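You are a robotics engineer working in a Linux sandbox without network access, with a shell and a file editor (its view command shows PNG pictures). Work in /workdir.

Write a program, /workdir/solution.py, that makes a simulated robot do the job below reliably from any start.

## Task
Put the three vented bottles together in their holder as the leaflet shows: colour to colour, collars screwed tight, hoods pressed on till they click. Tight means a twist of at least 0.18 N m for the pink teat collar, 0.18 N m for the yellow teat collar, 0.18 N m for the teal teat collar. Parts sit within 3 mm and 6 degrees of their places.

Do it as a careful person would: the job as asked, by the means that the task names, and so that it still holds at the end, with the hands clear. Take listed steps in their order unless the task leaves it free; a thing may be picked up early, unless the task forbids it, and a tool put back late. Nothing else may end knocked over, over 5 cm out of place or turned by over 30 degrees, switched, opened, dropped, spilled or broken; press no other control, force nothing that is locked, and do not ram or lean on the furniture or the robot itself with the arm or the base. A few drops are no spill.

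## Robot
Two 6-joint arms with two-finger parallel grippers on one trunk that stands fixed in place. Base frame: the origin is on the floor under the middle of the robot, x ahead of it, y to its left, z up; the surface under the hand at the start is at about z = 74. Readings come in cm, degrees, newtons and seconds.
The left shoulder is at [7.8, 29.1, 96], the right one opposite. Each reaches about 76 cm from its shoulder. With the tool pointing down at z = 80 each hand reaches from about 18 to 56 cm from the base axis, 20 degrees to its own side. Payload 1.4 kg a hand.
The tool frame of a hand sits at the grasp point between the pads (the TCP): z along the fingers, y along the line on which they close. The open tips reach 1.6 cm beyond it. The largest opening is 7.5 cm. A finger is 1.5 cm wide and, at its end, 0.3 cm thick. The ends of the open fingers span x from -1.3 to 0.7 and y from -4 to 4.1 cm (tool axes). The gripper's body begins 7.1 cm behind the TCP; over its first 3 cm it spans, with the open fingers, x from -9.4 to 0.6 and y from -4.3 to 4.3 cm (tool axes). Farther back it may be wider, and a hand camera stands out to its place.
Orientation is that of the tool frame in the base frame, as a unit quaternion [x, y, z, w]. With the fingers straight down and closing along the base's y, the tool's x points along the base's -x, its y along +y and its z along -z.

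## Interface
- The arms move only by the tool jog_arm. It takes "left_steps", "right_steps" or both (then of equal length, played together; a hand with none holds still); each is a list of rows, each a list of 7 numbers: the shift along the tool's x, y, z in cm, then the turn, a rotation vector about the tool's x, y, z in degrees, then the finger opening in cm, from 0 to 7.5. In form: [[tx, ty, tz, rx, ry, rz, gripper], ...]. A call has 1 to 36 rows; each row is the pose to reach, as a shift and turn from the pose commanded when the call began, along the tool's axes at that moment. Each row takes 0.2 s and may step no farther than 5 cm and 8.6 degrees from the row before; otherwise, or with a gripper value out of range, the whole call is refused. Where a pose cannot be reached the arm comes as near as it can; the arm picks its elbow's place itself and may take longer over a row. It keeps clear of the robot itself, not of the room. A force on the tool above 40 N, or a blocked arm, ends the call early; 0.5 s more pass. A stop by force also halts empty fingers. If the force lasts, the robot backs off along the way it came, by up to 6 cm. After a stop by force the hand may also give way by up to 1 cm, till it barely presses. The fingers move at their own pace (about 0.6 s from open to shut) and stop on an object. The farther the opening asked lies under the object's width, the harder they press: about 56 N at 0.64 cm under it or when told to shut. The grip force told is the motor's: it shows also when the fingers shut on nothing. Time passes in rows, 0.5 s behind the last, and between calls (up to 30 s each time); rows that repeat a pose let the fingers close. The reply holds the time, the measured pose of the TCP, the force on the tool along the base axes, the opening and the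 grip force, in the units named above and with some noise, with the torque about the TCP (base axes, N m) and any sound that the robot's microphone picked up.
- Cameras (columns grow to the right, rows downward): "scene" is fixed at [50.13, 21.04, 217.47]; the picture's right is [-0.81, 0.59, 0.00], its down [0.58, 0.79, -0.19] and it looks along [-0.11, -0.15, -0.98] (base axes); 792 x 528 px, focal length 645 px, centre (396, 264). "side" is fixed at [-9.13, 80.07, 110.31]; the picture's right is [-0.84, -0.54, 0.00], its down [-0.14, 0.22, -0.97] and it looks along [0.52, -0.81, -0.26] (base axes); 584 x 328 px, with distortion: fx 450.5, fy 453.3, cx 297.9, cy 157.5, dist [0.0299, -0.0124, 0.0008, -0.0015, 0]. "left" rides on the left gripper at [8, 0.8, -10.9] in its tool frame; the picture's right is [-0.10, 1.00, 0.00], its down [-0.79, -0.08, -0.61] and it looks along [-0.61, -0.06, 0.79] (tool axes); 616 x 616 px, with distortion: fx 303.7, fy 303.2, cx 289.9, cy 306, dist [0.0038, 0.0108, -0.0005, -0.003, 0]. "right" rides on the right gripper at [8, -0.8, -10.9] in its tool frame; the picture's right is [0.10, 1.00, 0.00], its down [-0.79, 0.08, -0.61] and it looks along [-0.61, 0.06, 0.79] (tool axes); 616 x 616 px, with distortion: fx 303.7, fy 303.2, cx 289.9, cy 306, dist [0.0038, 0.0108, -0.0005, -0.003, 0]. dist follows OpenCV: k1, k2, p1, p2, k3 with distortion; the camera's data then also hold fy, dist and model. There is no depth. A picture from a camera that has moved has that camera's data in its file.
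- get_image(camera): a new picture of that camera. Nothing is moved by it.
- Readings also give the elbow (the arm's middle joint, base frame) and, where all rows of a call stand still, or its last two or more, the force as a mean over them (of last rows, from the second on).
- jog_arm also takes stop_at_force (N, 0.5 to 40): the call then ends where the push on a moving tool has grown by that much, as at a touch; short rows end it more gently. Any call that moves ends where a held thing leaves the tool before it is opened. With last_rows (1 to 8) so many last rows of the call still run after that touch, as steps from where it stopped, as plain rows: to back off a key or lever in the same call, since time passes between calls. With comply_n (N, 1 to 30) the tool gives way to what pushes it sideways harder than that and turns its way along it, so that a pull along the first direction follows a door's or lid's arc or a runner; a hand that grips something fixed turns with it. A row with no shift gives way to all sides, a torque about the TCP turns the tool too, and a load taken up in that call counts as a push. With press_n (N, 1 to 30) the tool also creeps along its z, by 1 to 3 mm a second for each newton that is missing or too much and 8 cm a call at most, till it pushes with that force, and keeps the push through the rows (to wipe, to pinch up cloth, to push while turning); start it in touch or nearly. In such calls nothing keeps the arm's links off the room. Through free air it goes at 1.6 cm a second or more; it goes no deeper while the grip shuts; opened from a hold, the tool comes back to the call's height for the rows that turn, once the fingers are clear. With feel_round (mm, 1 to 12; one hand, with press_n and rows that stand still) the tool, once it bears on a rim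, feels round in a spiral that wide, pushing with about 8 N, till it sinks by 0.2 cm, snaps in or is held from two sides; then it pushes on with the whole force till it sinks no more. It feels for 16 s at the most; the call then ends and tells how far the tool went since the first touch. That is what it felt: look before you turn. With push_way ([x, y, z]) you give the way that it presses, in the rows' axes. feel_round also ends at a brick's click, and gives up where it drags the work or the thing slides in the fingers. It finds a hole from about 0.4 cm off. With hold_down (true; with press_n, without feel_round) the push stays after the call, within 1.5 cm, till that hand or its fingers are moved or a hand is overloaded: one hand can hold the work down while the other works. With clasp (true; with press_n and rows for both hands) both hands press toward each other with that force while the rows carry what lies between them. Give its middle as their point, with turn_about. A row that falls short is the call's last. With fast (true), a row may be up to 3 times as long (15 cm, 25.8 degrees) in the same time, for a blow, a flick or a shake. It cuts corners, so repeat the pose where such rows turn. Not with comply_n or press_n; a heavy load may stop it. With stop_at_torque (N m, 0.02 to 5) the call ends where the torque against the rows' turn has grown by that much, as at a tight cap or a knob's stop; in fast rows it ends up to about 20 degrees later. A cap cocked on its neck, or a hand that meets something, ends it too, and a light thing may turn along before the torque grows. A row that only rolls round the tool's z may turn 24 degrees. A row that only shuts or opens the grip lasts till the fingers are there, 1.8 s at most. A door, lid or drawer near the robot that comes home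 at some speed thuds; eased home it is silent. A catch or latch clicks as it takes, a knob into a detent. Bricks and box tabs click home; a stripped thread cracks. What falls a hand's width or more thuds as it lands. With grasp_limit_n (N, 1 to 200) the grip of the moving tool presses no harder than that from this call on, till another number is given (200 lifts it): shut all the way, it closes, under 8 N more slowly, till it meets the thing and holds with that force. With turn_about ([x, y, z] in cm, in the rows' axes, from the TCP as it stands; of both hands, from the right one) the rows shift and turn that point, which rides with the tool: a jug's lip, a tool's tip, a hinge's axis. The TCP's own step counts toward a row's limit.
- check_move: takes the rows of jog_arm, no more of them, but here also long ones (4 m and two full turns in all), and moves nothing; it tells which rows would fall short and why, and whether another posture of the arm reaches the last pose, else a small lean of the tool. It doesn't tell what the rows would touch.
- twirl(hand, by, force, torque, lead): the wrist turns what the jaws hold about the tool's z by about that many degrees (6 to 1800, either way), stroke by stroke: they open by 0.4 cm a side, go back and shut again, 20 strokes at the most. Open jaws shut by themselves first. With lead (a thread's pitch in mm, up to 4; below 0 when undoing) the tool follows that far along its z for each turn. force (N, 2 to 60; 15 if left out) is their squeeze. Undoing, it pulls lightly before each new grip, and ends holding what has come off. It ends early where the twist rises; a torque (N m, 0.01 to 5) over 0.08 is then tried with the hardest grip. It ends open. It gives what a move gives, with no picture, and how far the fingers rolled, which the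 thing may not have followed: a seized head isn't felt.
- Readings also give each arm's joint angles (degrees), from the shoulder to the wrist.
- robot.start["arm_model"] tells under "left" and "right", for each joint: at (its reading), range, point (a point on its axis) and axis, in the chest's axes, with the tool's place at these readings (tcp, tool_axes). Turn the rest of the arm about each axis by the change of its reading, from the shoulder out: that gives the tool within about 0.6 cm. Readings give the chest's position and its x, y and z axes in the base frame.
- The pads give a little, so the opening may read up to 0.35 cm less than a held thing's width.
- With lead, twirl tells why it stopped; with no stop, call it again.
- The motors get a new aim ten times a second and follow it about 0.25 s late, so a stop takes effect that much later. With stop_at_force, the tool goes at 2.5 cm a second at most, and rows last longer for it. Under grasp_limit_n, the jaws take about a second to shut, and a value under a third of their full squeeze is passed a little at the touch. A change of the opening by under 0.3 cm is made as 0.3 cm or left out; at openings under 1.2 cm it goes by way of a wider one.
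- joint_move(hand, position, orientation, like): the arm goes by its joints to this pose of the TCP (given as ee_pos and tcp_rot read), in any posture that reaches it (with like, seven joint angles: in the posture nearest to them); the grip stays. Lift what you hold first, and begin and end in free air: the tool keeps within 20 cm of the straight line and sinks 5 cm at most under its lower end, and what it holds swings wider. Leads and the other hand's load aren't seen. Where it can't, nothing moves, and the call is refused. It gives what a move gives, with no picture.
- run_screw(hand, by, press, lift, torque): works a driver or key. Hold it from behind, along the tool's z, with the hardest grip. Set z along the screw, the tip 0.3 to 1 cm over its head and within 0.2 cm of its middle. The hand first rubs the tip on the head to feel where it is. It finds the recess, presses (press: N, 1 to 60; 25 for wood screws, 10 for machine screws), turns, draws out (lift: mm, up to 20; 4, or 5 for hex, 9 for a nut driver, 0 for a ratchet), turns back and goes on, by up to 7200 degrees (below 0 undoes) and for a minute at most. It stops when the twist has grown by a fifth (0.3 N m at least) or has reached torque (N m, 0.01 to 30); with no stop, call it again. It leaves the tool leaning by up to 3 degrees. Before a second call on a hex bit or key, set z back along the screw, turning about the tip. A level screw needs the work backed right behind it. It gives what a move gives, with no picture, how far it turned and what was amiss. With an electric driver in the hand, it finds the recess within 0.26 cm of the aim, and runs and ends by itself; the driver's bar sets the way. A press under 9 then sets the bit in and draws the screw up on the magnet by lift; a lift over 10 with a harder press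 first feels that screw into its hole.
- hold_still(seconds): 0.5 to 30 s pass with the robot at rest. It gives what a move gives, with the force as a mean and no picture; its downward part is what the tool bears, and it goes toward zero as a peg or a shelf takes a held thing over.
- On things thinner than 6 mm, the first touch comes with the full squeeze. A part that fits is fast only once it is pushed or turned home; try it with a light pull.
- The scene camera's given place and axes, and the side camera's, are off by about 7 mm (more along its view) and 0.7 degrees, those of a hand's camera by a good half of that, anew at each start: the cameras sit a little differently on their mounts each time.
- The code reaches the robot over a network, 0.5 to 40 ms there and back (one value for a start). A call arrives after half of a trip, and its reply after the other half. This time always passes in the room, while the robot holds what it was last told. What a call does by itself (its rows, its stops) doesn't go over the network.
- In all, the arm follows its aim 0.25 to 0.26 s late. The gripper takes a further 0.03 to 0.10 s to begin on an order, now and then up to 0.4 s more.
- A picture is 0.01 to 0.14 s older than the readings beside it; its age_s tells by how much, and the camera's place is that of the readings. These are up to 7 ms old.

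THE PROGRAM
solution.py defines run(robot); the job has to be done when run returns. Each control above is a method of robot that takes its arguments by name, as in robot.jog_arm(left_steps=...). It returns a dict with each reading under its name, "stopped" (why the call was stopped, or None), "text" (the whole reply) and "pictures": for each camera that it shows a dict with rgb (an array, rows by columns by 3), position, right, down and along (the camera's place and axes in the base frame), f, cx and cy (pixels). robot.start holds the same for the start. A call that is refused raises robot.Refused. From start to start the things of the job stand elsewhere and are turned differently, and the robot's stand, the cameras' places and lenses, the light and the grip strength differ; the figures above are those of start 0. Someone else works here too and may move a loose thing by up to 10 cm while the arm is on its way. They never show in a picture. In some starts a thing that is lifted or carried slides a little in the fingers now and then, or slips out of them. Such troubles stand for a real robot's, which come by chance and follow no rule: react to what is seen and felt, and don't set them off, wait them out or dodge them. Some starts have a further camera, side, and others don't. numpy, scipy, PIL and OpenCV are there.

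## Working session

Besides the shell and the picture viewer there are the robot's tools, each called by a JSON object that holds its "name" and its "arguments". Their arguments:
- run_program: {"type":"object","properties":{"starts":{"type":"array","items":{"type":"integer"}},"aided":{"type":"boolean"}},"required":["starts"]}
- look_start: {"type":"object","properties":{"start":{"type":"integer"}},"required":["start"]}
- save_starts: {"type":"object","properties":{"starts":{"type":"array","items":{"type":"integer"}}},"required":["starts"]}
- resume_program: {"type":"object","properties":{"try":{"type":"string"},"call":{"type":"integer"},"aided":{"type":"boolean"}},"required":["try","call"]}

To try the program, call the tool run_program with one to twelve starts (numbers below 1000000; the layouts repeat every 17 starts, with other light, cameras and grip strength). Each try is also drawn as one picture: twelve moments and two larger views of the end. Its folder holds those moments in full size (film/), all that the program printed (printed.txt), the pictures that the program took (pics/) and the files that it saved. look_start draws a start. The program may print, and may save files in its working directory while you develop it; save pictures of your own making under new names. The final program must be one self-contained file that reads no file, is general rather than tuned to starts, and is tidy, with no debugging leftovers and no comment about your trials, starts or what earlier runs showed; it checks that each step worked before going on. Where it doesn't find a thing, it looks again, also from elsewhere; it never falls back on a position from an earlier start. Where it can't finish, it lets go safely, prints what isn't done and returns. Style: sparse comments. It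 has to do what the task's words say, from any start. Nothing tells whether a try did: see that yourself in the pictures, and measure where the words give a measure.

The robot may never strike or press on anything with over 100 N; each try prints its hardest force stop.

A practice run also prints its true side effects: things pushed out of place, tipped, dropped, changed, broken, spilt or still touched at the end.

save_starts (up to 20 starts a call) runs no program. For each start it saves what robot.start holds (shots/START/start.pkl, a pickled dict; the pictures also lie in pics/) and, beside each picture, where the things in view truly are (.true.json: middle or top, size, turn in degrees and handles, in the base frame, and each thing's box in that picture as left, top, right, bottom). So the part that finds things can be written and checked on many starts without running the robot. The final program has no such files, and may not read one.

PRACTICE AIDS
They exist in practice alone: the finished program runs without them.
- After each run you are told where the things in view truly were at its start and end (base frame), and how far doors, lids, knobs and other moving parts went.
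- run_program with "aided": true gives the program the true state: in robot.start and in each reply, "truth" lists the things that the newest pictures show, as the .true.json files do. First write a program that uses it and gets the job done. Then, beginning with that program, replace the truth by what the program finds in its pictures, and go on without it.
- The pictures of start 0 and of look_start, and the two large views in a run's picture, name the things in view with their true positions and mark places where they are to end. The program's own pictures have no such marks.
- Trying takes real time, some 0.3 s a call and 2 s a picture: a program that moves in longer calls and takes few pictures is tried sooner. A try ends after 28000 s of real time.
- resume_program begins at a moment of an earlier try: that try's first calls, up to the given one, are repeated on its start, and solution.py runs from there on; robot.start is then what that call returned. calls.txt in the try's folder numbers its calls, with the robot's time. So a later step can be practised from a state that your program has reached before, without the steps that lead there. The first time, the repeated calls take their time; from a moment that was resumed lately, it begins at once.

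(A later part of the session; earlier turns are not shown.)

{"name": "run_program", "arguments": {"starts": [96,106,78,119,128,122,125,116,124,109,120,118], "aided": true}}

```text
start 96: the program ran to its end; ended at 1151 s after 680 calls; force stops 0; side effects: none; picture: runs/043_start96/film.png
truly, at the start (base frame, cm): bottle holder middle [37.4, 3.8, 75.8], turned -101.0 degrees; pink vented bottle middle [43.2, 35.8, 79.2], turned -133.0 degrees; vent tube middle [53.1, 38.7, 80.2], turned -78.0 degrees; yellow vented bottle middle [35.5, 21.0, 79.2], turned -81.0 degrees; vent tube middle [54.3, 33.3, 80.2], turned -78.0 degrees; teal vented bottle middle [29.6, 40.6, 79.2], turned -86.0 degrees; vent tube middle [55.5, 27.9, 80.2], turned -78.0 degrees; pink teat collar middle [41.8, -25.5, 76.6], turned -11.0 degrees; pink bottle hood middle [40.9, -15.4, 76.3], turned -5.0 degrees; yellow teat collar middle [26.4, -15.1, 76.6], turned 31.0 degrees; yellow bottle hood middle [48.9, -34.5, 76.3], turned -16.0 degrees; teal teat collar middle [22.6, -22.8, 76.6], turned 0.0 degrees; teal bottle hood middle [60.8, -13.8, 76.3], turned 13.0 degrees; drying stand middle [54.3, 33.3, 78.8], turned -78.0 degrees
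truly, at the end (base frame, cm): bottle holder middle [37.4, 3.8, 75.8], turned -101.0 degrees; pink vented bottle middle [38.8, 11.7, 80.3], turned 105.0 degrees; vent tube middle [38.8, 11.6, 82.0], turned -169.0 degrees; yellow vented bottle middle [37.5, 3.9, 80.3], turned 174.0 degrees; vent tube middle [35.8, -4.2, 82.0], turned -106.0 degrees; teal vented bottle middle [35.9, -4.1, 80.3], turned 170.0 degrees; vent tube middle [37.5, 3.8, 82.0], turned -177.0 degrees; pink teat collar middle [38.8, 11.7, 86.9], turned 86.0 degrees; pink bottle hood middle [38.8, 11.7, 88.0], turned 25.0 degrees; yellow teat collar middle [37.5, 3.9, 86.9], turned 86.0 degrees; yellow bottle hood middle [37.5, 3.9, 88.0], turned 27.0 degrees; teal teat collar middle [35.9, -4.1, 86.9], turned 70.0 degrees; teal bottle hood middle [35.9, -4.1, 88.0], turned 38.0 degrees; drying stand middle [54.2, 33.4, 78.8], turned -78.0 degrees
All three bottles are put together.

start 106: the program ran to its end; ended at 1155 s after 693 calls; force stops 0; side effects: none; picture: runs/043_start106/film.png
truly, at the start (base frame, cm): bottle holder middle [46.0, 1.9, 75.8], turned -60.0 degrees; pink vented bottle middle [39.8, 20.4, 79.2], turned -75.0 degrees; vent tube middle [55.2, 36.4, 80.2], turned -105.0 degrees; yellow vented bottle middle [36.0, 28.1, 79.2], turned -82.0 degrees; vent tube middle [53.8, 31.1, 80.2], turned -105.0 degrees; teal vented bottle middle [28.3, 41.2, 79.2], turned -102.0 degrees; vent tube middle [52.3, 25.8, 80.2], turned -105.0 degrees; pink teat collar middle [31.4, -34.8, 76.6], turned 14.0 degrees; pink bottle hood middle [51.0, -18.3, 76.3], turned 9.0 degrees; yellow teat collar middle [29.1, -12.0, 76.6], turned -24.0 degrees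; yellow bottle hood middle [52.4, -36.1, 76.3], turned -13.0 degrees; teal teat collar middle [36.0, -19.6, 76.6], turned 7.0 degrees; teal bottle hood middle [59.3, -21.5, 76.3], turned -23.0 degrees; drying stand middle [53.8, 31.1, 78.8], turned -105.0 degrees
truly, at the end (base frame, cm): bottle holder middle [46.0, 1.9, 75.8], turned -60.0 degrees; pink vented bottle middle [41.9, 8.7, 80.3], turned -105.0 degrees; vent tube middle [42.0, 8.7, 82.0], turned -159.0 degrees; yellow vented bottle middle [45.8, 2.0, 80.3], turned -119.0 degrees; vent tube middle [45.9, 2.0, 82.0], turned -159.0 degrees; teal vented bottle middle [50.0, -4.9, 80.3], turned -130.0 degrees; vent tube middle [49.9, -4.9, 82.0], turned -105.0 degrees; pink teat collar middle [41.9, 8.7, 86.9], turned -149.0 degrees; pink bottle hood middle [41.9, 8.7, 88.0], turned 71.0 degrees; yellow teat collar middle [45.8, 2.0, 86.9], turned 93.0 degrees; yellow bottle hood middle [45.8, 2.0, 88.0], turned 74.0 degrees; teal teat collar middle [50.0, -4.9, 86.9], turned -137.0 degrees; teal bottle hood middle [50.0, -4.9, 88.0], turned 36.0 degrees; drying stand middle [53.7, 31.2, 78.8], turned -105.0 degrees
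A step went wrong: the left hand stopped short: stopped in row 5 (left hand): the held thing left the tool; the commanded pose is now the measured one.
All three bottles are put together.

start 78: the program ran to its end; ended at 1164 s after 687 calls; force stops 0; side effects: none; picture: runs/043_start78/film.png
truly, at the start (base frame, cm): bottle holder middle [41.1, 3.3, 75.8], turned -85.0 degrees; pink vented bottle middle [42.7, 29.6, 79.2], turned -110.0 degrees; vent tube middle [52.1, 38.6, 80.2], turned -91.0 degrees; yellow vented bottle middle [34.5, 23.6, 79.2], turned -122.0 degrees; vent tube middle [52.0, 33.1, 80.2], turned -91.0 degrees; teal vented bottle middle [30.4, 36.6, 79.2], turned -41.0 degrees; vent tube middle [52.0, 27.6, 80.2], turned -91.0 degrees; pink teat collar middle [25.2, -28.8, 76.6], turned 9.0 degrees; pink bottle hood middle [50.6, -11.8, 76.3], turned -2.0 degrees; yellow teat collar middle [27.6, -13.9, 76.6], turned -23.0 degrees; yellow bottle hood middle [44.7, -32.7, 76.3], turned 23.0 degrees; teal teat collar middle [37.0, -18.0, 76.6], turned -34.0 degrees; teal bottle hood middle [54.6, -24.0, 76.3], turned 19.0 degrees; drying stand middle [52.0, 33.1, 78.8], turned -91.0 degrees
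truly, at the end (base frame, cm): bottle holder middle [41.1, 3.3, 75.8], turned -85.0 degrees; pink vented bottle middle [40.2, 11.3, 80.3], turned 156.0 degrees; vent tube middle [41.0, 3.3, 82.0], turned 178.0 degrees; yellow vented bottle middle [41.0, 3.3, 80.3], turned 151.0 degrees; vent tube middle [41.8, -4.6, 82.0], turned -112.0 degrees; teal vented bottle middle [41.8, -4.6, 80.3], turned -111.0 degrees; vent tube middle [40.3, 11.2, 82.0], turned -162.0 degrees; pink teat collar middle [40.2, 11.3, 86.9], turned 159.0 degrees; pink bottle hood middle [40.2, 11.3, 88.0], turned 65.0 degrees; yellow teat collar middle [41.0, 3.3, 86.9], turned -75.0 degrees; yellow bottle hood middle [41.0, 3.3, 88.0], turned 83.0 degrees; teal teat collar middle [41.8, -4.6, 86.9], turned 129.0 degrees; teal bottle hood middle [41.8, -4.6, 88.0], turned 66.0 degrees; drying stand middle [51.9, 33.3, 78.8], turned -90.0 degrees
All three bottles are put together.

start 119: the program ran to its end; ended at 1553 s after 941 calls; force stops 0; side effects: none; picture: runs/043_start119/film.png
truly, at the start (base frame, cm): bottle holder middle [43.8, 3.2, 75.8], turned -118.0 degrees; pink vented bottle middle [38.4, 27.5, 79.2], turned -104.0 degrees; vent tube middle [47.6, 40.5, 80.2], turned -91.0 degrees; yellow vented bottle middle [26.8, 21.9, 79.2], turned -70.0 degrees; vent tube middle [47.6, 35.0, 80.2], turned -91.0 degrees; teal vented bottle middle [25.9, 36.5, 79.2], turned -63.0 degrees; vent tube middle [47.5, 29.5, 80.2], turned -91.0 degrees; pink teat collar middle [22.6, -25.9, 76.6], turned -4.0 degrees; pink bottle hood middle [42.6, -14.4, 76.3], turned -16.0 degrees; yellow teat collar middle [31.8, -15.1, 76.6], turned 30.0 degrees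; yellow bottle hood middle [50.1, -35.3, 76.3], turned -37.0 degrees; teal teat collar middle [31.9, -26.9, 76.6], turned -22.0 degrees; teal bottle hood middle [52.9, -21.4, 76.3], turned 18.0 degrees; drying stand middle [47.6, 35.0, 78.8], turned -91.0 degrees; leaflet middle [68.9, 6.5, 87.3], turned -86.0 degrees
truly, at the end (base frame, cm): bottle holder middle [43.8, 3.2, 75.8], turned -118.0 degrees; pink vented bottle middle [47.6, 10.3, 80.3], turned -171.0 degrees; vent tube middle [43.7, 3.3, 82.0], turned 135.0 degrees; yellow vented bottle middle [43.7, 3.3, 80.3], turned -139.0 degrees; vent tube middle [40.1, -3.8, 82.0], turned 134.0 degrees; teal vented bottle middle [40.0, -3.8, 80.3], turned 120.0 degrees; vent tube middle [47.7, 10.3, 82.0], turned -113.0 degrees; pink teat collar middle [47.6, 10.3, 86.9], turned -12.0 degrees; pink bottle hood middle [47.6, 10.3, 88.0], turned -27.0 degrees; yellow teat collar middle [43.7, 3.3, 86.9], turned 60.0 degrees; yellow bottle hood middle [43.7, 3.3, 88.0], turned 1.0 degrees; teal teat collar middle [40.0, -3.8, 86.9], turned 80.0 degrees; teal bottle hood middle [40.0, -3.8, 88.0], turned 36.0 degrees; drying stand middle [47.5, 35.2, 78.8], turned -91.0 degrees
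A step went wrong: the teal bottle does not stay where it is seen.
A step went wrong: the teal bottle does not stay where it is seen.
A step went wrong: the teal bottle does not stay where it is seen.
A step went wrong: the teal bottle does not stay where it is seen.
All three bottles are put together.

start 128: the program ran to its end; ended at 1204 s after 719 calls; force stops 0; side effects: none; picture: runs/043_start128/film.png
truly, at the start (base frame, cm): bottle holder middle [39.5, 4.2, 75.8], turned -81.0 degrees; pink vented bottle middle [37.9, 37.9, 79.2], turned -99.0 degrees; vent tube middle [53.9, 41.4, 80.2], turned -99.0 degrees; yellow vented bottle middle [40.5, 29.8, 79.2], turned -101.0 degrees; vent tube middle [53.0, 36.0, 80.2], turned -99.0 degrees; teal vented bottle middle [28.1, 25.1, 79.2], turned -75.0 degrees; vent tube middle [52.2, 30.5, 80.2], turned -99.0 degrees; pink teat collar middle [24.5, -27.8, 76.6], turned -7.0 degrees; pink bottle hood middle [42.4, -14.2, 76.3], turned -4.0 degrees; yellow teat collar middle [25.0, -13.4, 76.6], turned 2.0 degrees; yellow bottle hood middle [32.0, -29.1, 76.3], turned -26.0 degrees; teal teat collar middle [22.5, -21.1, 76.6], turned -3.0 degrees; teal bottle hood middle [50.7, -17.5, 76.3], turned 9.0 degrees; drying stand middle [53.0, 36.0, 78.8], turned -99.0 degrees; leaflet middle [72.4, 1.9, 87.3], turned -78.0 degrees
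truly, at the end (base frame, cm): bottle holder middle [39.5, 4.2, 75.8], turned -81.0 degrees; pink vented bottle middle [38.1, 12.2, 80.3], turned 163.0 degrees; vent tube middle [39.4, 4.2, 82.0], turned 131.0 degrees; yellow vented bottle middle [39.4, 4.3, 80.3], turned -163.0 degrees; vent tube middle [38.2, 12.2, 82.0], turned 179.0 degrees; teal vented bottle middle [40.7, -3.7, 80.3], turned -70.0 degrees; vent tube middle [40.6, -3.7, 82.0], turned -160.0 degrees; pink teat collar middle [38.1, 12.2, 86.9], turned 78.0 degrees; pink bottle hood middle [38.1, 12.2, 88.0], turned 33.0 degrees; yellow teat collar middle [39.4, 4.3, 86.9], turned 30.0 degrees; yellow bottle hood middle [39.4, 4.3, 88.0], turned 8.0 degrees; teal teat collar middle [40.7, -3.7, 86.9], turned 134.0 degrees; teal bottle hood middle [40.7, -3.7, 88.0], turned 50.0 degrees; drying stand middle [52.8, 36.0, 78.8], turned -100.0 degrees
A step went wrong: the yellow collar was not gripped.
All three bottles are put together.

start 122: the program ran to its end; ended at 1392 s after 829 calls; force stops 0; side effects: none; picture: runs/043_start122/film.png
truly, at the start (base frame, cm): bottle holder middle [36.6, 3.5, 75.8], turned -98.0 degrees; pink vented bottle middle [41.1, 34.8, 79.2], turned -149.0 degrees; vent tube middle [50.3, 32.3, 80.2], turned -83.0 degrees; yellow vented bottle middle [23.4, 20.4, 79.2], turned -84.0 degrees; vent tube middle [51.0, 26.9, 80.2], turned -83.0 degrees; teal vented bottle middle [29.5, 33.8, 79.2], turned -59.0 degrees; vent tube middle [51.7, 21.4, 80.2], turned -83.0 degrees; pink teat collar middle [29.7, -30.4, 76.6], turned 6.0 degrees; pink bottle hood middle [53.2, -10.3, 76.3], turned -33.0 degrees; yellow teat collar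 middle [36.1, -15.7, 76.6], turned -29.0 degrees; yellow bottle hood middle [49.7, -34.0, 76.3], turned 16.0 degrees; teal teat collar middle [24.6, -17.5, 76.6], turned 14.0 degrees; teal bottle hood middle [60.9, -24.0, 76.3], turned -19.0 degrees; drying stand middle [51.0, 26.9, 78.8], turned -83.0 degrees; leaflet middle [70.7, 8.7, 87.3], turned -96.0 degrees
truly, at the end (base frame, cm): bottle holder middle [36.6, 3.5, 75.8], turned -98.0 degrees; pink vented bottle middle [37.6, 11.5, 80.3], turned 114.0 degrees; vent tube middle [36.4, 3.5, 82.0], turned 168.0 degrees; yellow vented bottle middle [36.4, 3.6, 80.3], turned -71.0 degrees; vent tube middle [35.5, -4.4, 82.0], turned -141.0 degrees; teal vented bottle middle [35.4, -4.3, 80.3], turned -150.0 degrees; vent tube middle [37.6, 11.5, 82.0], turned -161.0 degrees; pink teat collar middle [37.6, 11.5, 86.9], turned 70.0 degrees; pink bottle hood middle [37.6, 11.5, 88.0], turned -5.0 degrees; yellow teat collar middle [36.4, 3.6, 86.9], turned 50.0 degrees; yellow bottle hood middle [36.4, 3.6, 88.0], turned 66.0 degrees; teal teat collar middle [35.4, -4.3, 86.9], turned 135.0 degrees; teal bottle hood middle [35.4, -4.3, 88.0], turned 14.0 degrees; drying stand middle [50.8, 27.0, 78.8], turned -83.0 degrees
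A step went wrong: the yellow bottle does not stay where it is seen.
A step went wrong: the yellow bottle does not stay where it is seen.
All three bottles are put together.

start 125: the program ran to its end; ended at 1533 s after 942 calls; force stops 0; side effects: none; picture: runs/043_start125/film.png
truly, at the start (base frame, cm): bottle holder middle [41.8, 6.3, 75.8], turned -60.0 degrees; pink vented bottle middle [39.0, 26.1, 79.2], turned -108.0 degrees; vent tube middle [49.7, 42.9, 80.2], turned -86.0 degrees; yellow vented bottle middle [23.8, 22.7, 79.2], turned -69.0 degrees; vent tube middle [50.1, 37.5, 80.2], turned -86.0 degrees; teal vented bottle middle [25.6, 33.9, 79.2], turned -44.0 degrees; vent tube middle [50.6, 32.0, 80.2], turned -86.0 degrees; pink teat collar middle [31.8, -33.1, 76.6], turned 16.0 degrees; pink bottle hood middle [38.6, -13.4, 76.3], turned -12.0 degrees; yellow teat collar middle [29.9, -15.7, 76.6], turned -18.0 degrees; yellow bottle hood middle [48.8, -32.4, 76.3], turned 30.0 degrees; teal teat collar middle [33.5, -23.8, 76.6], turned 37.0 degrees; teal bottle hood middle [46.8, -14.0, 76.3], turned -11.0 degrees; drying stand middle [50.1, 37.5, 78.8], turned -86.0 degrees
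truly, at the end (base frame, cm): bottle holder middle [41.8, 6.3, 75.8], turned -60.0 degrees; pink vented bottle middle [37.8, 13.3, 80.3], turned -145.0 degrees; vent tube middle [49.6, 42.9, 80.2], turned -86.0 degrees; yellow vented bottle middle [23.8, 22.7, 79.2], turned -69.0 degrees; vent tube middle [37.8, 13.2, 82.0], turned -169.0 degrees; teal vented bottle middle [45.7, -0.7, 80.3], turned -117.0 degrees; vent tube middle [45.7, -0.7, 82.0], turned -130.0 degrees; pink teat collar middle [37.8, 13.3, 86.9], turned 129.0 degrees; pink bottle hood middle [37.8, 13.3, 88.0], turned 12.0 degrees; yellow teat collar middle [29.9, -15.7, 76.6], turned -18.0 degrees; yellow bottle hood middle [48.8, -32.4, 76.3], turned 30.0 degrees; teal teat collar middle [45.7, -0.7, 86.9], turned -177.0 degrees; teal bottle hood middle [45.7, -0.7, 88.0], turned 4.0 degrees; drying stand middle [50.1, 37.5, 78.8], turned -86.0 degrees
A step went wrong: the teal bottle does not stay where it is seen.
A step went wrong: the yellow bottle does not stay where it is seen.
A step went wrong: the teal bottle does not stay where it is seen.
A step went wrong: the yellow bottle does not stay where it is seen.
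A step went wrong: the teal bottle does not stay where it is seen.
A step went wrong: the yellow bottle does not stay where it is seen.
A step went wrong: the yellow bottle does not stay where it is seen.
A step went wrong: the yellow bottle does not stay where it is seen.
Not done: the yellow bottle is not in its place; the vent for the yellow bottle is not in its place; the yellow collar is not in its place; the yellow hood is not in its place.

start 116: the program ran to its end; ended at 1113 s after 651 calls; force stops 0; side effects: none; picture: runs/043_start116/film.png
truly, at the start (base frame, cm): bottle holder middle [38.7, 3.3, 75.8], turned -110.0 degrees; pink vented bottle middle [37.4, 35.3, 79.2], turned -127.0 degrees; vent tube middle [59.8, 38.9, 80.2], turned -118.0 degrees; yellow vented bottle middle [36.0, 21.0, 79.2], turned -93.0 degrees; vent tube middle [57.2, 34.1, 80.2], turned -118.0 degrees; teal vented bottle middle [28.7, 35.9, 79.2], turned -71.0 degrees; vent tube middle [54.6, 29.2, 80.2], turned -118.0 degrees; pink teat collar middle [26.7, -35.1, 76.6], turned 5.0 degrees; pink bottle hood middle [46.7, -14.1, 76.3], turned 33.0 degrees; yellow teat collar middle [36.4, -15.8, 76.6], turned 7.0 degrees; yellow bottle hood middle [33.6, -31.5, 76.3], turned -12.0 degrees; teal teat collar middle [24.0, -22.8, 76.6], turned 31.0 degrees; teal bottle hood middle [42.8, -23.3, 76.3], turned -24.0 degrees; drying stand middle [57.2, 34.1, 78.8], turned -118.0 degrees; leaflet middle [68.4, -1.1, 87.3], turned -98.0 degrees
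truly, at the end (base frame, cm): bottle holder middle [38.7, 3.3, 75.8], turned -110.0 degrees; pink vented bottle middle [41.5, 10.9, 80.3], turned 91.0 degrees; vent tube middle [41.4, 10.8, 82.0], turned 138.0 degrees; yellow vented bottle middle [38.7, 3.4, 80.3], turned 141.0 degrees; vent tube middle [38.6, 3.3, 82.0], turned 112.0 degrees; teal vented bottle middle [36.0, -4.3, 80.3], turned -101.0 degrees; vent tube middle [36.1, -4.3, 82.0], turned 146.0 degrees; pink teat collar middle [41.5, 10.9, 86.9], turned 123.0 degrees; pink bottle hood middle [41.5, 10.9, 88.0], turned 51.0 degrees; yellow teat collar middle [38.7, 3.4, 86.9], turned 77.0 degrees; yellow bottle hood middle [38.7, 3.4, 88.0], turned 40.0 degrees; teal teat collar middle [36.0, -4.3, 86.9], turned 97.0 degrees; teal bottle hood middle [36.0, -4.3, 88.0], turned -2.0 degrees; drying stand middle [57.2, 34.3, 78.8], turned -117.0 degrees
All three bottles are put together.

start 124: the program ran to its end; ended at 1459 s after 930 calls; force stops 0; side effects: none; picture: runs/043_start124/film.png
truly, at the start (base frame, cm): bottle holder middle [42.6, 4.7, 75.8], turned -97.0 degrees; pink vented bottle middle [36.6, 37.0, 79.2], turned -103.0 degrees; vent tube middle [48.6, 33.7, 80.2], turned -76.0 degrees; yellow vented bottle middle [25.0, 21.6, 79.2], turned -60.0 degrees; vent tube middle [50.0, 28.3, 80.2], turned -76.0 degrees; teal vented bottle middle [26.6, 35.7, 79.2], turned -59.0 degrees; vent tube middle [51.4, 23.0, 80.2], turned -76.0 degrees; pink teat collar middle [25.1, -35.2, 76.6], turned 37.0 degrees; pink bottle hood middle [54.4, -17.4, 76.3], turned 24.0 degrees; yellow teat collar middle [29.6, -13.3, 76.6], turned 7.0 degrees; yellow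 bottle hood middle [35.1, -29.3, 76.3], turned -1.0 degrees; teal teat collar middle [26.7, -21.7, 76.6], turned 5.0 degrees; teal bottle hood middle [54.8, -24.4, 76.3], turned 0.0 degrees; drying stand middle [50.0, 28.3, 78.8], turned -76.0 degrees; leaflet middle [70.3, 0.0, 87.3], turned -92.0 degrees
truly, at the end (base frame, cm): bottle holder middle [42.6, 4.7, 75.8], turned -97.0 degrees; pink vented bottle middle [43.5, 12.6, 80.3], turned 155.0 degrees; vent tube middle [42.6, 4.6, 82.0], turned -142.0 degrees; yellow vented bottle middle [42.6, 4.7, 80.3], turned 174.0 degrees; vent tube middle [49.7, 28.4, 80.2], turned -76.0 degrees; teal vented bottle middle [26.6, 35.7, 79.2], turned -59.0 degrees; vent tube middle [43.5, 12.6, 82.0], turned -125.0 degrees; pink teat collar middle [43.5, 12.6, 86.9], turned -169.0 degrees; pink bottle hood middle [43.5, 12.6, 88.0], turned -3.0 degrees; yellow teat collar middle [42.6, 4.7, 86.9], turned 64.0 degrees; yellow bottle hood middle [42.6, 4.7, 88.0], turned 31.0 degrees; teal teat collar middle [26.7, -21.7, 76.6], turned 5.0 degrees; teal bottle hood middle [54.8, -24.4, 76.3], turned 0.0 degrees; drying stand middle [49.7, 28.4, 78.8], turned -76.0 degrees
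A step went wrong: the teal bottle does not stay where it is seen.
A step went wrong: the yellow bottle does not stay where it is seen.
A step went wrong: the teal bottle does not stay where it is seen.
A step went wrong: the yellow bottle does not stay where it is seen.
A step went wrong: the teal bottle does not stay where it is seen.
A step went wrong: the yellow bottle does not stay where it is seen.
A step went wrong: the teal bottle does not stay where it is seen.
A step went wrong: the teal bottle does not stay where it is seen.
Not done: the teal bottle is not in its place; the vent for the teal bottle is not in its place; the teal collar is not in its place; the teal hood is not in its place.

start 109: the program ran to its end; ended at 1206 s after 720 calls; force stops 0; side effects: none; picture: runs/043_start109/film.png
truly, at the start (base frame, cm): bottle holder middle [44.0, 5.1, 75.8], turned -68.0 degrees; pink vented bottle middle [36.2, 35.6, 79.2], turned -98.0 degrees; vent tube middle [49.3, 41.9, 80.2], turned -74.0 degrees; yellow vented bottle middle [30.0, 21.9, 79.2], turned -96.0 degrees; vent tube middle [50.8, 36.6, 80.2], turned -74.0 degrees; teal vented bottle middle [25.9, 33.0, 79.2], turned -56.0 degrees; vent tube middle [52.3, 31.3, 80.2], turned -74.0 degrees; pink teat collar middle [39.9, -25.9, 76.6], turned -5.0 degrees; pink bottle hood middle [54.6, -13.6, 76.3], turned -7.0 degrees; yellow teat collar middle [23.8, -14.3, 76.6], turned 18.0 degrees; yellow bottle hood middle [54.6, -35.2, 76.3], turned 22.0 degrees; teal teat collar middle [33.9, -15.0, 76.6], turned -29.0 degrees; teal bottle hood middle [55.1, -22.3, 76.3], turned 25.0 degrees; drying stand middle [50.8, 36.6, 78.8], turned -74.0 degrees
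truly, at the end (base frame, cm): bottle holder middle [44.0, 5.1, 75.8], turned -68.0 degrees; pink vented bottle middle [40.8, 12.5, 80.3], turned -168.0 degrees; vent tube middle [43.8, 5.0, 82.0], turned -138.0 degrees; yellow vented bottle middle [43.9, 5.1, 80.3], turned -132.0 degrees; vent tube middle [40.8, 12.5, 82.0], turned -134.0 degrees; teal vented bottle middle [47.0, -2.3, 80.3], turned -144.0 degrees; vent tube middle [47.1, -2.3, 82.0], turned -120.0 degrees; pink teat collar middle [40.8, 12.5, 86.9], turned 137.0 degrees; pink bottle hood middle [40.8, 12.5, 88.0], turned 75.0 degrees; yellow teat collar middle [43.9, 5.1, 86.9], turned -147.0 degrees; yellow bottle hood middle [43.9, 5.1, 88.0], turned 112.0 degrees; teal teat collar middle [47.0, -2.3, 86.9], turned 132.0 degrees; teal bottle hood middle [47.0, -2.3, 88.0], turned 79.0 degrees; drying stand middle [50.6, 36.7, 78.8], turned -74.0 degrees
All three bottles are put together.

start 120: the program ran to its end; ended at 1185 s after 731 calls; force stops 0; side effects: none; picture: runs/043_start120/film.png
truly, at the start (base frame, cm): bottle holder middle [46.0, 2.3, 75.8], turned -94.0 degrees; pink vented bottle middle [37.4, 34.7, 79.2], turned -112.0 degrees; vent tube middle [48.8, 31.6, 80.2], turned -84.0 degrees; yellow vented bottle middle [30.7, 26.6, 79.2], turned -94.0 degrees; vent tube middle [49.4, 26.2, 80.2], turned -84.0 degrees; teal vented bottle middle [25.0, 38.0, 79.2], turned -89.0 degrees; vent tube middle [50.0, 20.7, 80.2], turned -84.0 degrees; pink teat collar middle [36.6, -38.4, 76.6], turned -9.0 degrees; pink bottle hood middle [43.9, -16.9, 76.3], turned 6.0 degrees; yellow teat collar middle [34.0, -15.3, 76.6], turned 37.0 degrees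; yellow bottle hood middle [37.7, -25.0, 76.3], turned 1.0 degrees; teal teat collar middle [25.9, -23.0, 76.6], turned 19.0 degrees; teal bottle hood middle [54.7, -24.1, 76.3], turned 11.0 degrees; drying stand middle [49.4, 26.2, 78.8], turned -84.0 degrees; leaflet middle [70.7, 4.3, 87.3], turned -78.0 degrees
truly, at the end (base frame, cm): bottle holder middle [46.0, 2.3, 75.8], turned -94.0 degrees; pink vented bottle middle [46.5, 10.2, 80.3], turned 125.0 degrees; vent tube middle [45.9, 2.4, 82.0], turned 94.0 degrees; yellow vented bottle middle [45.9, 2.3, 80.3], turned -155.0 degrees; vent tube middle [46.5, 10.3, 82.0], turned -79.0 degrees; teal vented bottle middle [25.0, 38.0, 79.2], turned -89.0 degrees; vent tube middle [50.0, 20.7, 80.2], turned -84.0 degrees; pink teat collar middle [46.5, 10.2, 86.9], turned 125.0 degrees; pink bottle hood middle [46.5, 10.2, 88.0], turned 33.0 degrees; yellow teat collar middle [45.9, 2.3, 86.9], turned 117.0 degrees; yellow bottle hood middle [45.9, 2.3, 88.0], turned 34.0 degrees; teal teat collar middle [25.9, -23.0, 76.6], turned 19.0 degrees; teal bottle hood middle [54.7, -24.1, 76.3], turned 11.0 degrees; drying stand middle [49.4, 26.2, 78.8], turned -84.0 degrees
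A step went wrong: the teal bottle does not stay where it is seen.
A step went wrong: the teal bottle does not stay where it is seen.
A step went wrong: the teal bottle does not stay where it is seen.
A step went wrong: the teal bottle does not stay where it is seen.
A step went wrong: the teal bottle does not stay where it is seen.
Not done: the teal bottle is not in its place; the vent for the teal bottle is not in its place; the teal collar is not in its place; the teal hood is not in its place.

start 118: the program ran to its end; ended at 1130 s after 671 calls; force stops 0; side effects: none; picture: runs/043_start118/film.png
truly, at the start (base frame, cm): bottle holder middle [39.5, 1.0, 75.8], turned -93.0 degrees; pink vented bottle middle [40.1, 25.7, 79.2], turned -84.0 degrees; vent tube middle [52.4, 36.6, 80.2], turned -97.0 degrees; yellow vented bottle middle [30.3, 21.3, 79.2], turned -56.0 degrees; vent tube middle [51.8, 31.1, 80.2], turned -97.0 degrees; teal vented bottle middle [36.8, 35.3, 79.2], turned -67.0 degrees; vent tube middle [51.1, 25.7, 80.2], turned -97.0 degrees; pink teat collar middle [33.6, -33.2, 76.6], turned 30.0 degrees; pink bottle hood middle [52.9, -17.7, 76.3], turned 28.0 degrees; yellow teat collar middle [24.3, -14.1, 76.6], turned -14.0 degrees; yellow bottle hood middle [52.4, -34.3, 76.3], turned 23.0 degrees; teal teat collar middle [37.2, -20.0, 76.6], turned 17.0 degrees; teal bottle hood middle [49.3, -27.0, 76.3], turned 11.0 degrees; drying stand middle [51.8, 31.1, 78.8], turned -97.0 degrees
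truly, at the end (base frame, cm): bottle holder middle [39.5, 1.0, 75.8], turned -93.0 degrees; pink vented bottle middle [39.8, 9.0, 80.3], turned 175.0 degrees; vent tube middle [39.8, 8.9, 82.0], turned 168.0 degrees; yellow vented bottle middle [39.3, 1.1, 80.3], turned -131.0 degrees; vent tube middle [38.9, -6.9, 82.0], turned 147.0 degrees; teal vented bottle middle [38.9, -7.0, 80.3], turned -139.0 degrees; vent tube middle [39.3, 1.1, 82.0], turned 164.0 degrees; pink teat collar middle [39.8, 9.0, 86.9], turned 144.0 degrees; pink bottle hood middle [39.8, 9.0, 88.0], turned 62.0 degrees; yellow teat collar middle [39.3, 1.1, 86.9], turned -56.0 degrees; yellow bottle hood middle [39.3, 1.1, 88.0], turned 111.0 degrees; teal teat collar middle [38.9, -7.0, 86.9], turned 136.0 degrees; teal bottle hood middle [38.9, -7.0, 88.0], turned 51.0 degrees; drying stand middle [51.5, 31.3, 78.8], turned -97.0 degrees
A step went wrong: the yellow collar was not gripped.
All three bottles are put together.
```

```bash
cd /workdir; grep -h seize runs/043_*/notes.txt | cut -c1-100; grep -v settle runs/043_start106/notes.txt | grep -B7 -A22 "jog_arm stopped" | cut -c1-200; for s in 128 118; do grep -v "settle\| way" runs/043_start$s/notes.txt | grep -B6 -A14 "TROUBLE" | cut -c1-200; done
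```

```text
[298]    seize 0.1 [-0.18 -0.13 -0.11] 4.34 TRUE -0.16
[303]    seize 0.3 [-0.03 -0.14  0.31] 4.32 TRUE 0.26
[396]    seize 0.1 [-0.04 -0.1   0.27] 4.34 TRUE 0.22
[517]    seize 0.1 [ 0.13 -0.08  0.11] 4.29 TRUE 0.06
[332]    seize 0.1 [-0.14 -0.05 -0.03] 4.29 TRUE -0.08
[454]    seize 0.1 [ 0.07 -0.03  0.1 ] 4.35 TRUE 0.16
[547]    seize 0.1 [0.06 0.06 0.32] 4.39 TRUE 0.28
[292]    seize 0.1 [-0.07  0.08  0.05] 4.38 TRUE -0.00
[386]    seize 0.1 [-0.01  0.05 -0.03] 4.33 TRUE -0.07
[482]    seize 0.1 [ 0.06 -0.09  0.14] 4.29 TRUE 0.09
[268]    seize 0.1 [-0.05  0.03  0.02] 4.28 TRUE -0.03
[380]    seize 0.1 [-0.02  0.01 -0.01] 4.39 TRUE -0.06
[502]    seize 0.1 [-0.14 -0.14  0.08] 4.28 TRUE 0.04
[555]    seize 0.1 [ 0.01 -0.2   0.49] 4.38 TRUE 0.44
[656]    seize 0.1 [-0.04 -0.06  0.04] 4.38 TRUE 0.09
[751]    seize 0.1 [-0.01  0.01  0.15] 4.31 TRUE 0.11
[500]    seize 0.1 [-0.05 -0.14 -0.  ] 4.35 TRUE 0.05
[594]    seize 0.1 [-0.03 -0.23  0.27] 4.38 TRUE 0.22
[451]    seize 0.1 [-0.12  0.03 -0.12] 4.37 TRUE -0.17
[456]    seize 0.3 [-0.08 -0.11  0.2 ] 4.34 TRUE 0.15
[548]    seize 0.1 [-0.14 -0.1  -0.02] 4.4 TRUE -0.07
[655]    seize 0.1 [0.14 0.03 0.07] 4.26 TRUE 0.02
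[694]    seize 0.1 [-0.1  -0.11 -0.02] 4.37 TRUE -0.07
[797]    seize 0.1 [ 0.07 -0.12  0.2 ] 4.37 TRUE 0.15
[713]    seize 0.1 [-0.11  0.11  0.04] 4.37 TRUE -0.01
[808]    seize 0.1 [ 0.12 -0.22  0.58] 4.31 TRUE 0.63
[298]    seize 0.1 [ 0.01 -0.03  0.05] 4.38 TRUE -0.00
[424]    seize 0.1 [-0.03  0.18  0.27] 4.27 TRUE 0.32
[538]    seize 0.1 [-0.16 -0.15  0.05] 4.38 TRUE 0.10
[299]    seize 0.1 [-0.03 -0.05 -0.15] 4.32 TRUE -0.20
[304]    seize 0.3 [-0.07  0.04  0.18] 4.32 TRUE 0.13
[414]    seize 0.1 [-0.18  0.02 -0.1 ] 4.28 TRUE -0.05
[516]    seize 0.1 [0.11 0.11 0.18] 4.35 TRUE 0.23
[288]    seize 0.1 [-0.11  0.12 -0.02] 4.28 TRUE -0.07
[400]    seize 0.1 [ 0.    0.25 -0.02] 4.37 TRUE -0.07
[510]    seize 0.1 [ 0.03 -0.03  0.08] 4.31 TRUE 0.03
[133]    check pink bottle [-0.1   0.07 -0.04] 0.6 0.87 ERR [ 0.09  0.01 -0.05] tilt 0
[133] MARK install vent teal
[133]    plan vent for the teal bottle left [  3.44 -18.2   40.     0.  ] 1.77 47.66
[134]       way right [ 28. -40. 101.] 101 [(0.0)]
[136]       way left [53.02 31.69 88.21] 90 [(0.4), (0.0)]
[138]    pick vent for the teal bottle [ 0.56 -0.19 -0.37] 0.82 ERR [ 0.38 -0.   -0.35] tilt 0
[141]    grip [ 0.27 -0.11  0.27] 1.64
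[142] jog_arm stopped in row 5 (left hand): the held thing left the tool; the commanded pose is now the measured one
[142] TROUBLE the left hand stopped short: stopped in row 5 (left hand): the held thing left the tool; the commanded pose is now the measured one
[143]    TRUE vent tube [55.2, 36.5, 80.2] yaw -105.0 tilt 0 [75.2, 85.3]
[143]    TRUE vent tube [53.7, 31.1, 80.2] yaw -96.0 tilt 0 [75.2, 85.3]
[143]    TRUE vent tube [52.4, 25.8, 80.2] yaw -105.0 tilt 0 [75.2, 85.3]
[143]  left p [53.67 31.44 89.71] qerr [0. 0. 0. 0. 0. 0.] F [-0.6 -0.4 -0.2] T [ 0.02  0.   -0.01] w 0.0 8.6
[143]  right p [ 27.77 -40.11 101.08] qerr [-0.15 -0.95  0.76 -0.16 -0.48 -0.96] F [ 0.3 -0.2  1.1] T [ 0.   -0.01  0.  ] w 7.49 0.0
[144]    feel vent for the teal bottle 0.0 [53.91 31.35 78.9 ] [53.91 31.35 75.2 ]
[147]       way left [ 28.  40. 101.] 101 [(0.0)]
[148]       way left [ 28.  40. 101.] 101 [(0.0)]
[150] MARK install vent teal
[152]       way left [ 45.  31. 101.] 101 [(0.0)]
[154]       at vent for the pink bottle [55.14 36.81 75.2 ] [(0.56), (0.65)] ERR [-0.05  0.11  0.02] tilt 0
[154]       at vent for the yellow bottle [53.58 31.47 75.2 ] [(0.6), (0.59)] ERR [-0.09  0.17  0.02] tilt 0
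[154]       at vent for the teal bottle [52.15 26.3  75.2 ] [(0.54), (0.59)] ERR [-0.19  0.29  0.02] tilt 0
[154]       at pink collar [ 31.6  -34.87  74.  ] [(0.85)] ERR [ 0.55 -0.38 -0.02] tilt 0
[154]       at yellow collar [ 28.75 -10.49  74.  ] [(0.74)] ERR [-0.12  1.19 -0.02] tilt 0
[154]       at teal collar [ 36.3  -19.72  74.  ] [(0.67)] ERR [ 0.58 -0.4  -0.02] tilt 0
[154]       at pink hood [ 51.4  -18.43  74.  ] [(1.0)] ERR [ 0.67 -0.34  0.  ] tilt 0
[154]       at yellow hood [ 52.84 -36.3   74.  ] [(1.0)] ERR [ 0.8  -0.41  0.  ] tilt 0
[154]       at teal hood [ 59.87 -21.54  74.  ] [(0.97)] ERR [ 0.85 -0.21  0.  ] tilt 0
[154]    plan vent for the teal bottle left [ 2.33 25.33 40.    0.  ] -4.6 46.3
[155]       way left [51.57 26.02 88.21] 101 [(0.0)]
[344]    pick yellow collar [-0.07  0.15  0.01] 0.71 ERR [-0.37 -0.19  0.05] tilt 0
[346] jog_arm the right forearm leant on something, up to 13 N
[347] jog_arm the right forearm leant on something, up to 14 N
[347]    grip [3.11 2.54 0.96] 0.0
[348] jog_arm the right forearm leant on something, up to 14 N
[349] jog_arm the right forearm leant on something, up to 13 N
[349] TROUBLE the yellow collar was not gripped
[350]    TRUE yellow teat collar [25.0, -13.4, 76.6] yaw 2.0 tilt 0 [74.0, 79.2]
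[350]  left p [ 28.08  40.02 101.  ] qerr [ 0.09  0.73 -0.6  -0.34 -0.39 -0.3 ] F [2.5 0.3 0.4] T [-0.03 -0.01 -0.03] w 7.49 0.0
[350]  right p [ 24.83 -12.18  81.13] qerr [ 0.14  1.01 -0.11 -0.55  0.12  0.1 ] F [ 1.8  2.4 -2.2] T [ 0.04 -0.03  0.06] w 7.0 0.1
[356] MARK install collar teal
[356]    plan teal collar right [  0.61 -39.8  -20.     0.  ] 30.72 19.05
[359]    pick teal collar [-0.41  0.02  0.11] 0.72 ERR [-0.34 -0.03  0.09] tilt 0
[359]    plan teal collar right [ -0.41 -39.13 -20.     0.  ] 31.4 18.71
[362]    pick teal collar [ 0.05 -0.01  0.  ] 0.7 ERR [-0.34 -0.05  0.09] tilt 0
[365]    grip [ 0.02  0.04 -0.08] 4.38
[371]    plan teal collar right [ 0.05 18.22 25.    0.  ] 17.98 31.67
[374]    pick teal collar [0.15 0.04 0.01] 0.89 ERR [-0.14 -0.28  0.18] tilt 0
[377]    grip [-0.03  0.05 -0.01] 4.3
[381]       holder [-0.08  0.05  0.31] 0.87
[381]       stack teal [-0.07 -0.16  0.14] [0.01 0.   1.  ] 0.77 ERR [-0.07 -0.07  0.13] tilt 0
[314]    pick yellow collar [-0.04  0.09 -0.11] 0.67 ERR [-0.16 -0.28 -0.2 ] tilt 0
[316] jog_arm the right forearm leant on something, up to 9 N
[317] jog_arm the right forearm leant on something, up to 8 N
[317]    grip [1.25 1.19 0.47] 0.0
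[318] jog_arm right hand out of reach, approached as far as the arm can: row 1 (row 1: the arm can't take that pose from this posture; short by 0.0 cm and 5.0 degrees) the right forearm leant on somet
[319] jog_arm the right forearm leant on something, up to 6 N
[319] TROUBLE the yellow collar was not gripped
[320]    TRUE yellow teat collar [22.6, -14.5, 76.6] yaw -7.0 tilt 0 [74.0, 79.2]
[320]  left p [ 27.8   39.95 100.99] qerr [ 0.19  0.2   0.01 -0.47 -0.23 -0.47] F [1.9 0.5 0.2] T [ 0.01 -0.02 -0.05] w 7.49 0.1
[320]  right p [ 23.61 -15.82  80.6 ] qerr [ 0.08 -1.19  7.13 -4.13  0.12  0.12] F [-0.8  0.6 -2. ] T [ 0.02 -0.05 -0.01] w 6.98 0.1
[327] MARK install collar teal
[327]    plan teal collar right [ 0.07 16.79 25.    0.  ] 16.58 33.81
[330]    pick teal collar [-0.26  0.02 -0.09] 0.88 ERR [-0.1  -0.02 -0.11] tilt 0
[333]    grip [-0.17  0.02 -0.13] 4.39
[337]       holder [-0.09  0.06  0.29] 0.91
[337]       stack teal [ 0.09  0.06 -0.01] [0.01 0.   1.  ] 0.77 ERR [ 0.03 -0.05 -0.02] tilt 0
[339]    watch left [ 32.     4.68 102.1 ] -57.35 45.0 vs 33.37 0.29 0.0
[341]       side holder [ 0.2  -0.33  0.  ] 0.68
[341]       stack teal [-0.03  0.1   0.07] [0. 0. 1.] 0.84 ERR [0.03 0.06 0.06] tilt 0
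[341]       held teal collar [-0.09  0.   -0.02] [-0.    0.05] [1.38, 1.03] ERR [ 0.08  0.   -0.09] tilt 0
[341]    over teal collar [-0.09 -0.17] 3.44 0.17 TRUE miss [-0.1 -0.2] tilt 0 foot 89.7
```

```bash
cd /workdir; for s in 96 119 128 122 116 124 109 120 118 78; do echo $s; grep -v "settle\| way" runs/043_start$s/notes.txt | grep -A5 "plan .*collar right.* -[23][05]\. " | grep -v "holder\|stack\|--" | cut -c1-130; done | head -120
```

```text
96
[323]    plan yellow collar right [ -5.8   -4.83 -20.     0.  ] 35.63 24.59
[328]    pick yellow collar [-0.45 -0.19  0.02] 0.71 ERR [-0.5   0.02 -0.01] tilt 0
[328]    plan yellow collar right [ -7.25  -4.59 -20.     0.  ] 35.89 24.12
[331]    pick yellow collar [ 0.03 -0.    0.04] 0.69 ERR [-0.5   0.06  0.03] tilt 0
[334]    grip [-0.17 -0.06 -0.1 ] 4.4
[340]    plan yellow collar right [ 0.74 39.96 30.    0.  ] 9.82 34.38
[343]    pick yellow collar [ 0.05 -0.02 -0.12] 0.85 ERR [-0.22 -0.04  0.02] tilt 0
[346]    grip [-0.07 -0.13 -0.2 ] 4.31
[435]    plan teal collar right [ -9.    21.81 -25.     0.  ] 22.33 17.55
[440]    pick teal collar [-0.42 -0.41  0.03] 0.71 ERR [-0.5   0.01  0.  ] tilt 0
[440]    plan teal collar right [ -8.99  21.09 -25.     0.  ] 21.6 17.0
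[443]    pick teal collar [ 0.03  0.02 -0.02] 0.73 ERR [-0.5   0.01 -0.01] tilt 0
[446]    grip [-0.17  0.01  0.01] 4.34
[452]    plan teal collar right [ 0.6  40.08 25.    0.  ] 9.96 34.17
[455]    pick teal collar [-0.03 -0.03  0.03] 0.88 ERR [-0.19  0.07 -0.03] tilt 0
[458]    grip [-0.19 -0.12 -0.15] 4.34
119
[484]    plan pink collar right [ -4.6   71.78 -20.     0.  ] 12.02 16.9
[489]    pick pink collar [-0.42 -0.13 -0.03] 0.69 ERR [-0.53 -0.4  -0.05] tilt 0
[489]    plan pink collar right [ -6.04  71.64 -20.     0.  ] 11.88 16.47
[492]    pick pink collar [-0.04 -0.05  0.03] 0.66 ERR [-0.56 -0.37 -0.03] tilt 0
[495]    grip [-0.35 -0.16 -0.12] 4.29
[501]    plan pink collar right [ 4.28 68.98 40.    0.  ] 18.59 31.4
[504]    pick pink collar [ 0.05  0.4  -0.26] 0.78 ERR [-0.3  -0.35  0.03] tilt 0
[507]    grip [-0.25  0.05 -0.19] 4.38
128
[222]    plan pink collar right [ -2.24 -10.92 -20.     0.  ] 9.25 18.59
[227]    pick pink collar [-0.41 -0.1   0.11] 0.69 ERR [-0.42 -0.15  0.09] tilt 0
[227]    plan pink collar right [ -2.46 -11.01 -20.     0.  ] 9.16 18.17
[230]    pick pink collar [ 0.03 -0.   -0.01] 0.68 ERR [-0.37 -0.15  0.07] tilt 0
[233]    grip [-0.1   0.02 -0.01] 4.38
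[239]    plan pink collar right [ 0.23 18.53 25.    0.  ] 18.29 31.68
[242]    pick pink collar [ 0.19  0.11 -0.04] 0.88 ERR [-0.15 -0.3   0.16] tilt 0
[245]    grip [ 0.01  0.04 -0.01] 4.3
[336]    plan yellow collar right [ -8.81  63.43 -25.     0.  ] 44.07 26.02
[341]    pick yellow collar [-0.23 -0.92  0.06] 0.65 ERR [-0.31 -0.31  0.03] tilt 0
[341]    plan yellow collar right [ -8.87  32.3  -25.     0.  ] 42.94 25.22
[344]    pick yellow collar [-0.07  0.15  0.01] 0.71 ERR [-0.37 -0.19  0.05] tilt 0
[346] jog_arm the right forearm leant on something, up to 13 N
[347] jog_arm the right forearm leant on something, up to 14 N
[347]    grip [3.11 2.54 0.96] 0.0
[348] jog_arm the right forearm leant on something, up to 14 N
[356]    plan teal collar right [  0.61 -39.8  -20.     0.  ] 30.72 19.05
[359]    pick teal collar [-0.41  0.02  0.11] 0.72 ERR [-0.34 -0.03  0.09] tilt 0
[359]    plan teal collar right [ -0.41 -39.13 -20.     0.  ] 31.4 18.71
[362]    pick teal collar [ 0.05 -0.01  0.  ] 0.7 ERR [-0.34 -0.05  0.09] tilt 0
[365]    grip [ 0.02  0.04 -0.08] 4.38
[371]    plan teal collar right [ 0.05 18.22 25.    0.  ] 17.98 31.67
[374]    pick teal collar [0.15 0.04 0.01] 0.89 ERR [-0.14 -0.28  0.18] tilt 0
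[377]    grip [-0.03  0.05 -0.01] 4.3
[465]    plan yellow collar right [ -8.84  62.65 -25.     0.  ] 43.3 25.27
[470]    pick yellow collar [ 0.09 -0.15 -0.05] 0.68 ERR [-0.28 -0.37 -0.01] tilt 0
[473]    grip [-0.01 -0.07 -0.05] 4.41
[479]    plan yellow collar right [ 0.7  18.64 20.    0.  ] 18.44 31.73
[482]    pick yellow collar [ 0.11  0.22 -0.  ] 0.83 ERR [-0.21 -0.2   0.18] tilt 0
[485]    grip [ 0.02  0.09 -0.21] 4.34
122
[585]    plan teal collar right [ -8.57   2.38 -25.     0.  ] 32.92 24.13
[590]    pick teal collar [-0.27 -0.68 -0.04] 0.68 ERR [ 0.12 -0.1  -0.06] tilt 0
[590]    plan teal collar right [ -8.64   1.35 -25.     0.  ] 31.89 23.54
[593]    pick teal collar [ 0.08 -0.08 -0.01] 0.73 ERR [ 0.22 -0.17 -0.07] tilt 0
[596]    grip [-0.11 -0.19  0.08] 4.31
[602]    plan teal collar right [ 0.26 16.49 25.    0.  ] 16.3 35.52
[605]    pick teal collar [-0.    0.22 -0.13] 0.88 ERR [0.39 0.06 0.12] tilt 0
[608]    grip [-0.07  0.08 -0.05] 4.28
116
[221]    plan pink collar right [ -7.02 -88.95 -25.     0.  ] -19.34 20.42
[226]    pick pink collar [-0.42  0.49 -0.16] 0.65 ERR [-0.31  0.51 -0.19] tilt 0
[226]    plan pink collar right [ -6.98 -88.03 -25.     0.  ] -18.41 19.86
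[229]    pick pink collar [-0.01  0.17  0.06] 0.66 ERR [-0.3   0.65 -0.12] tilt 0
[232]    grip [-0.36  0.11  0.03] 4.4
[238]    plan pink collar right [ 1.25 -7.53 25.    0.  ] 12.36 46.94
[241]    pick pink collar [ 0.03 -0.13 -0.29] 0.85 ERR [-0.07  0.25 -0.  ] tilt 0
[244]    grip [ 0.01 -0.01 -0.03] 4.38
[422]    plan teal collar right [ -9.    18.02 -25.     0.  ] 18.45 17.49
[427]       moved teal collar [ 6.39 -0.3   0.03] 0.75 ERR [-2.68  0.02  0.01] tilt 0
[427]    plan teal collar right [ 1.65 63.02 20.    0.  ] 12.84 23.57
[430]       moved teal collar [ 2.75  0.09 -0.15] 0.79 ERR [ 0.07  0.13 -0.15] tilt 0
[430]    plan teal collar right [ 1.26 61.87 25.    0.  ] 11.69 26.28
[433]    pick teal collar [0.06 0.03 0.01] 0.87 ERR [ 0.13  0.17 -0.14] tilt 0
124
[622]    plan pink collar right [ -8.84 -33.21 -25.     0.  ] -13.48 20.58
[627]    pick pink collar [-0.51 -0.37  0.29] 0.66 ERR [ 0.13 -0.96  0.26] tilt 0
[627]    plan pink collar right [ -8.96 -24.54 -25.     0.  ] -14.84 20.17
[630]    pick pink collar [ 0.05  0.03 -0.06] 0.67 ERR [ 0.17 -0.93  0.21] tilt 0
[633]    grip [-0.2  -0.07 -0.01] 4.4
[639]    plan pink collar right [ 1.5 36.6 35.   0. ] 16.34 35.27
[642]    pick pink collar [ 0.29 -0.15  0.1 ] 0.86 ERR [ 0.24 -0.56  0.21] tilt 0
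[645]    grip [-0.13  0.05 -0.05] 4.4
109
[370]    plan yellow collar right [ -8.64  71.21 -25.     0.  ] 41.86 24.41
[375]    pick yellow collar [0. 0. 0.] 0.0 ERR [ 0.82  5.64 -0.02] tilt 0
[379]       at yellow collar None [(0.65)] 
[379]       at teal collar [ 34.54 -14.89  74.  ] [(0.79)] ERR [ 0.25 -0.05 -0.02] tilt 0
[379]       at pink hood [ 55.2  -13.58  74.  ] [(1.0), (0.94)] ERR [ 0.22 -0.11  0.  ] tilt 0
[379]       at yellow hood [ 55.45 -35.06  74.  ] [(1.0)] ERR [0.49 0.01 0.  ] tilt 0
[384]    plan yellow collar right [ -7.04 -39.44 -25.     0.  ] 31.16 20.34
[389]    pick yellow collar [-0.12 -0.1  -0.03] 0.68 ERR [-0.05 -0.2  -0.05] tilt 0
[392]    grip [-0.14  0.07  0.01] 4.37
[398]    plan yellow collar right [  1.23 -23.49  25.     0.  ] 16.32 35.47
[401]    pick yellow collar [-0.01  0.36 -0.  ] 0.87 ERR [ 0.17 -0.19  0.17] tilt 0
[404]    grip [-0.06 -0.02 -0.16] 4.35
120
118
[306]    plan yellow collar right [ -8.29  69.61 -20.     0.  ] 40.1 25.38
[311]    pick yellow collar [-0.13 -1.08 -0.07] 0.77 ERR [-0.12 -0.36 -0.09] tilt 0
[311]    plan yellow collar right [ -8.17  27.89 -20.     0.  ] 38.38 24.6
[314]    pick yellow collar [-0.04  0.09 -0.11] 0.67 ERR [-0.16 -0.28 -0.2 ] tilt 0
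[316] jog_arm the right forearm leant on something, up to 9 N
[317] jog_arm the right forearm leant on something, up to 8 N
[317]    grip [1.25 1.19 0.47] 0.0
[318] jog_arm right hand out of reach, approached as far as the arm can: row 1 (row 1: the arm can't take that pose from this post
[417]    plan yellow collar right [ -8.08  68.12 -20.     0.  ] 38.61 24.63
[422]    pick yellow collar [-0.57 -0.06 -0.16] 0.06 ERR [ 0.94  0.01 -0.36] tilt 0
[426]       at yellow collar None [(0.73)] 
[426]       at pink hood [ 54.08 -18.01  74.  ] [(1.0), (0.99)] ERR [ 0.02 -0.11  0.  ] tilt 0
[426]       at yellow hood [ 53.49 -34.63  74.  ] [(1.0)] ERR [-0.06 -0.13  0.  ] tilt 0
[426]       at teal hood [ 50.5  -27.26  74.  ] [(1.0), (0.98)] ERR [ 0.04 -0.06  0.  ] tilt 0
[431]    plan yellow collar right [ -8.54  59.45 -25.     0.  ] 40.11 23.35
```

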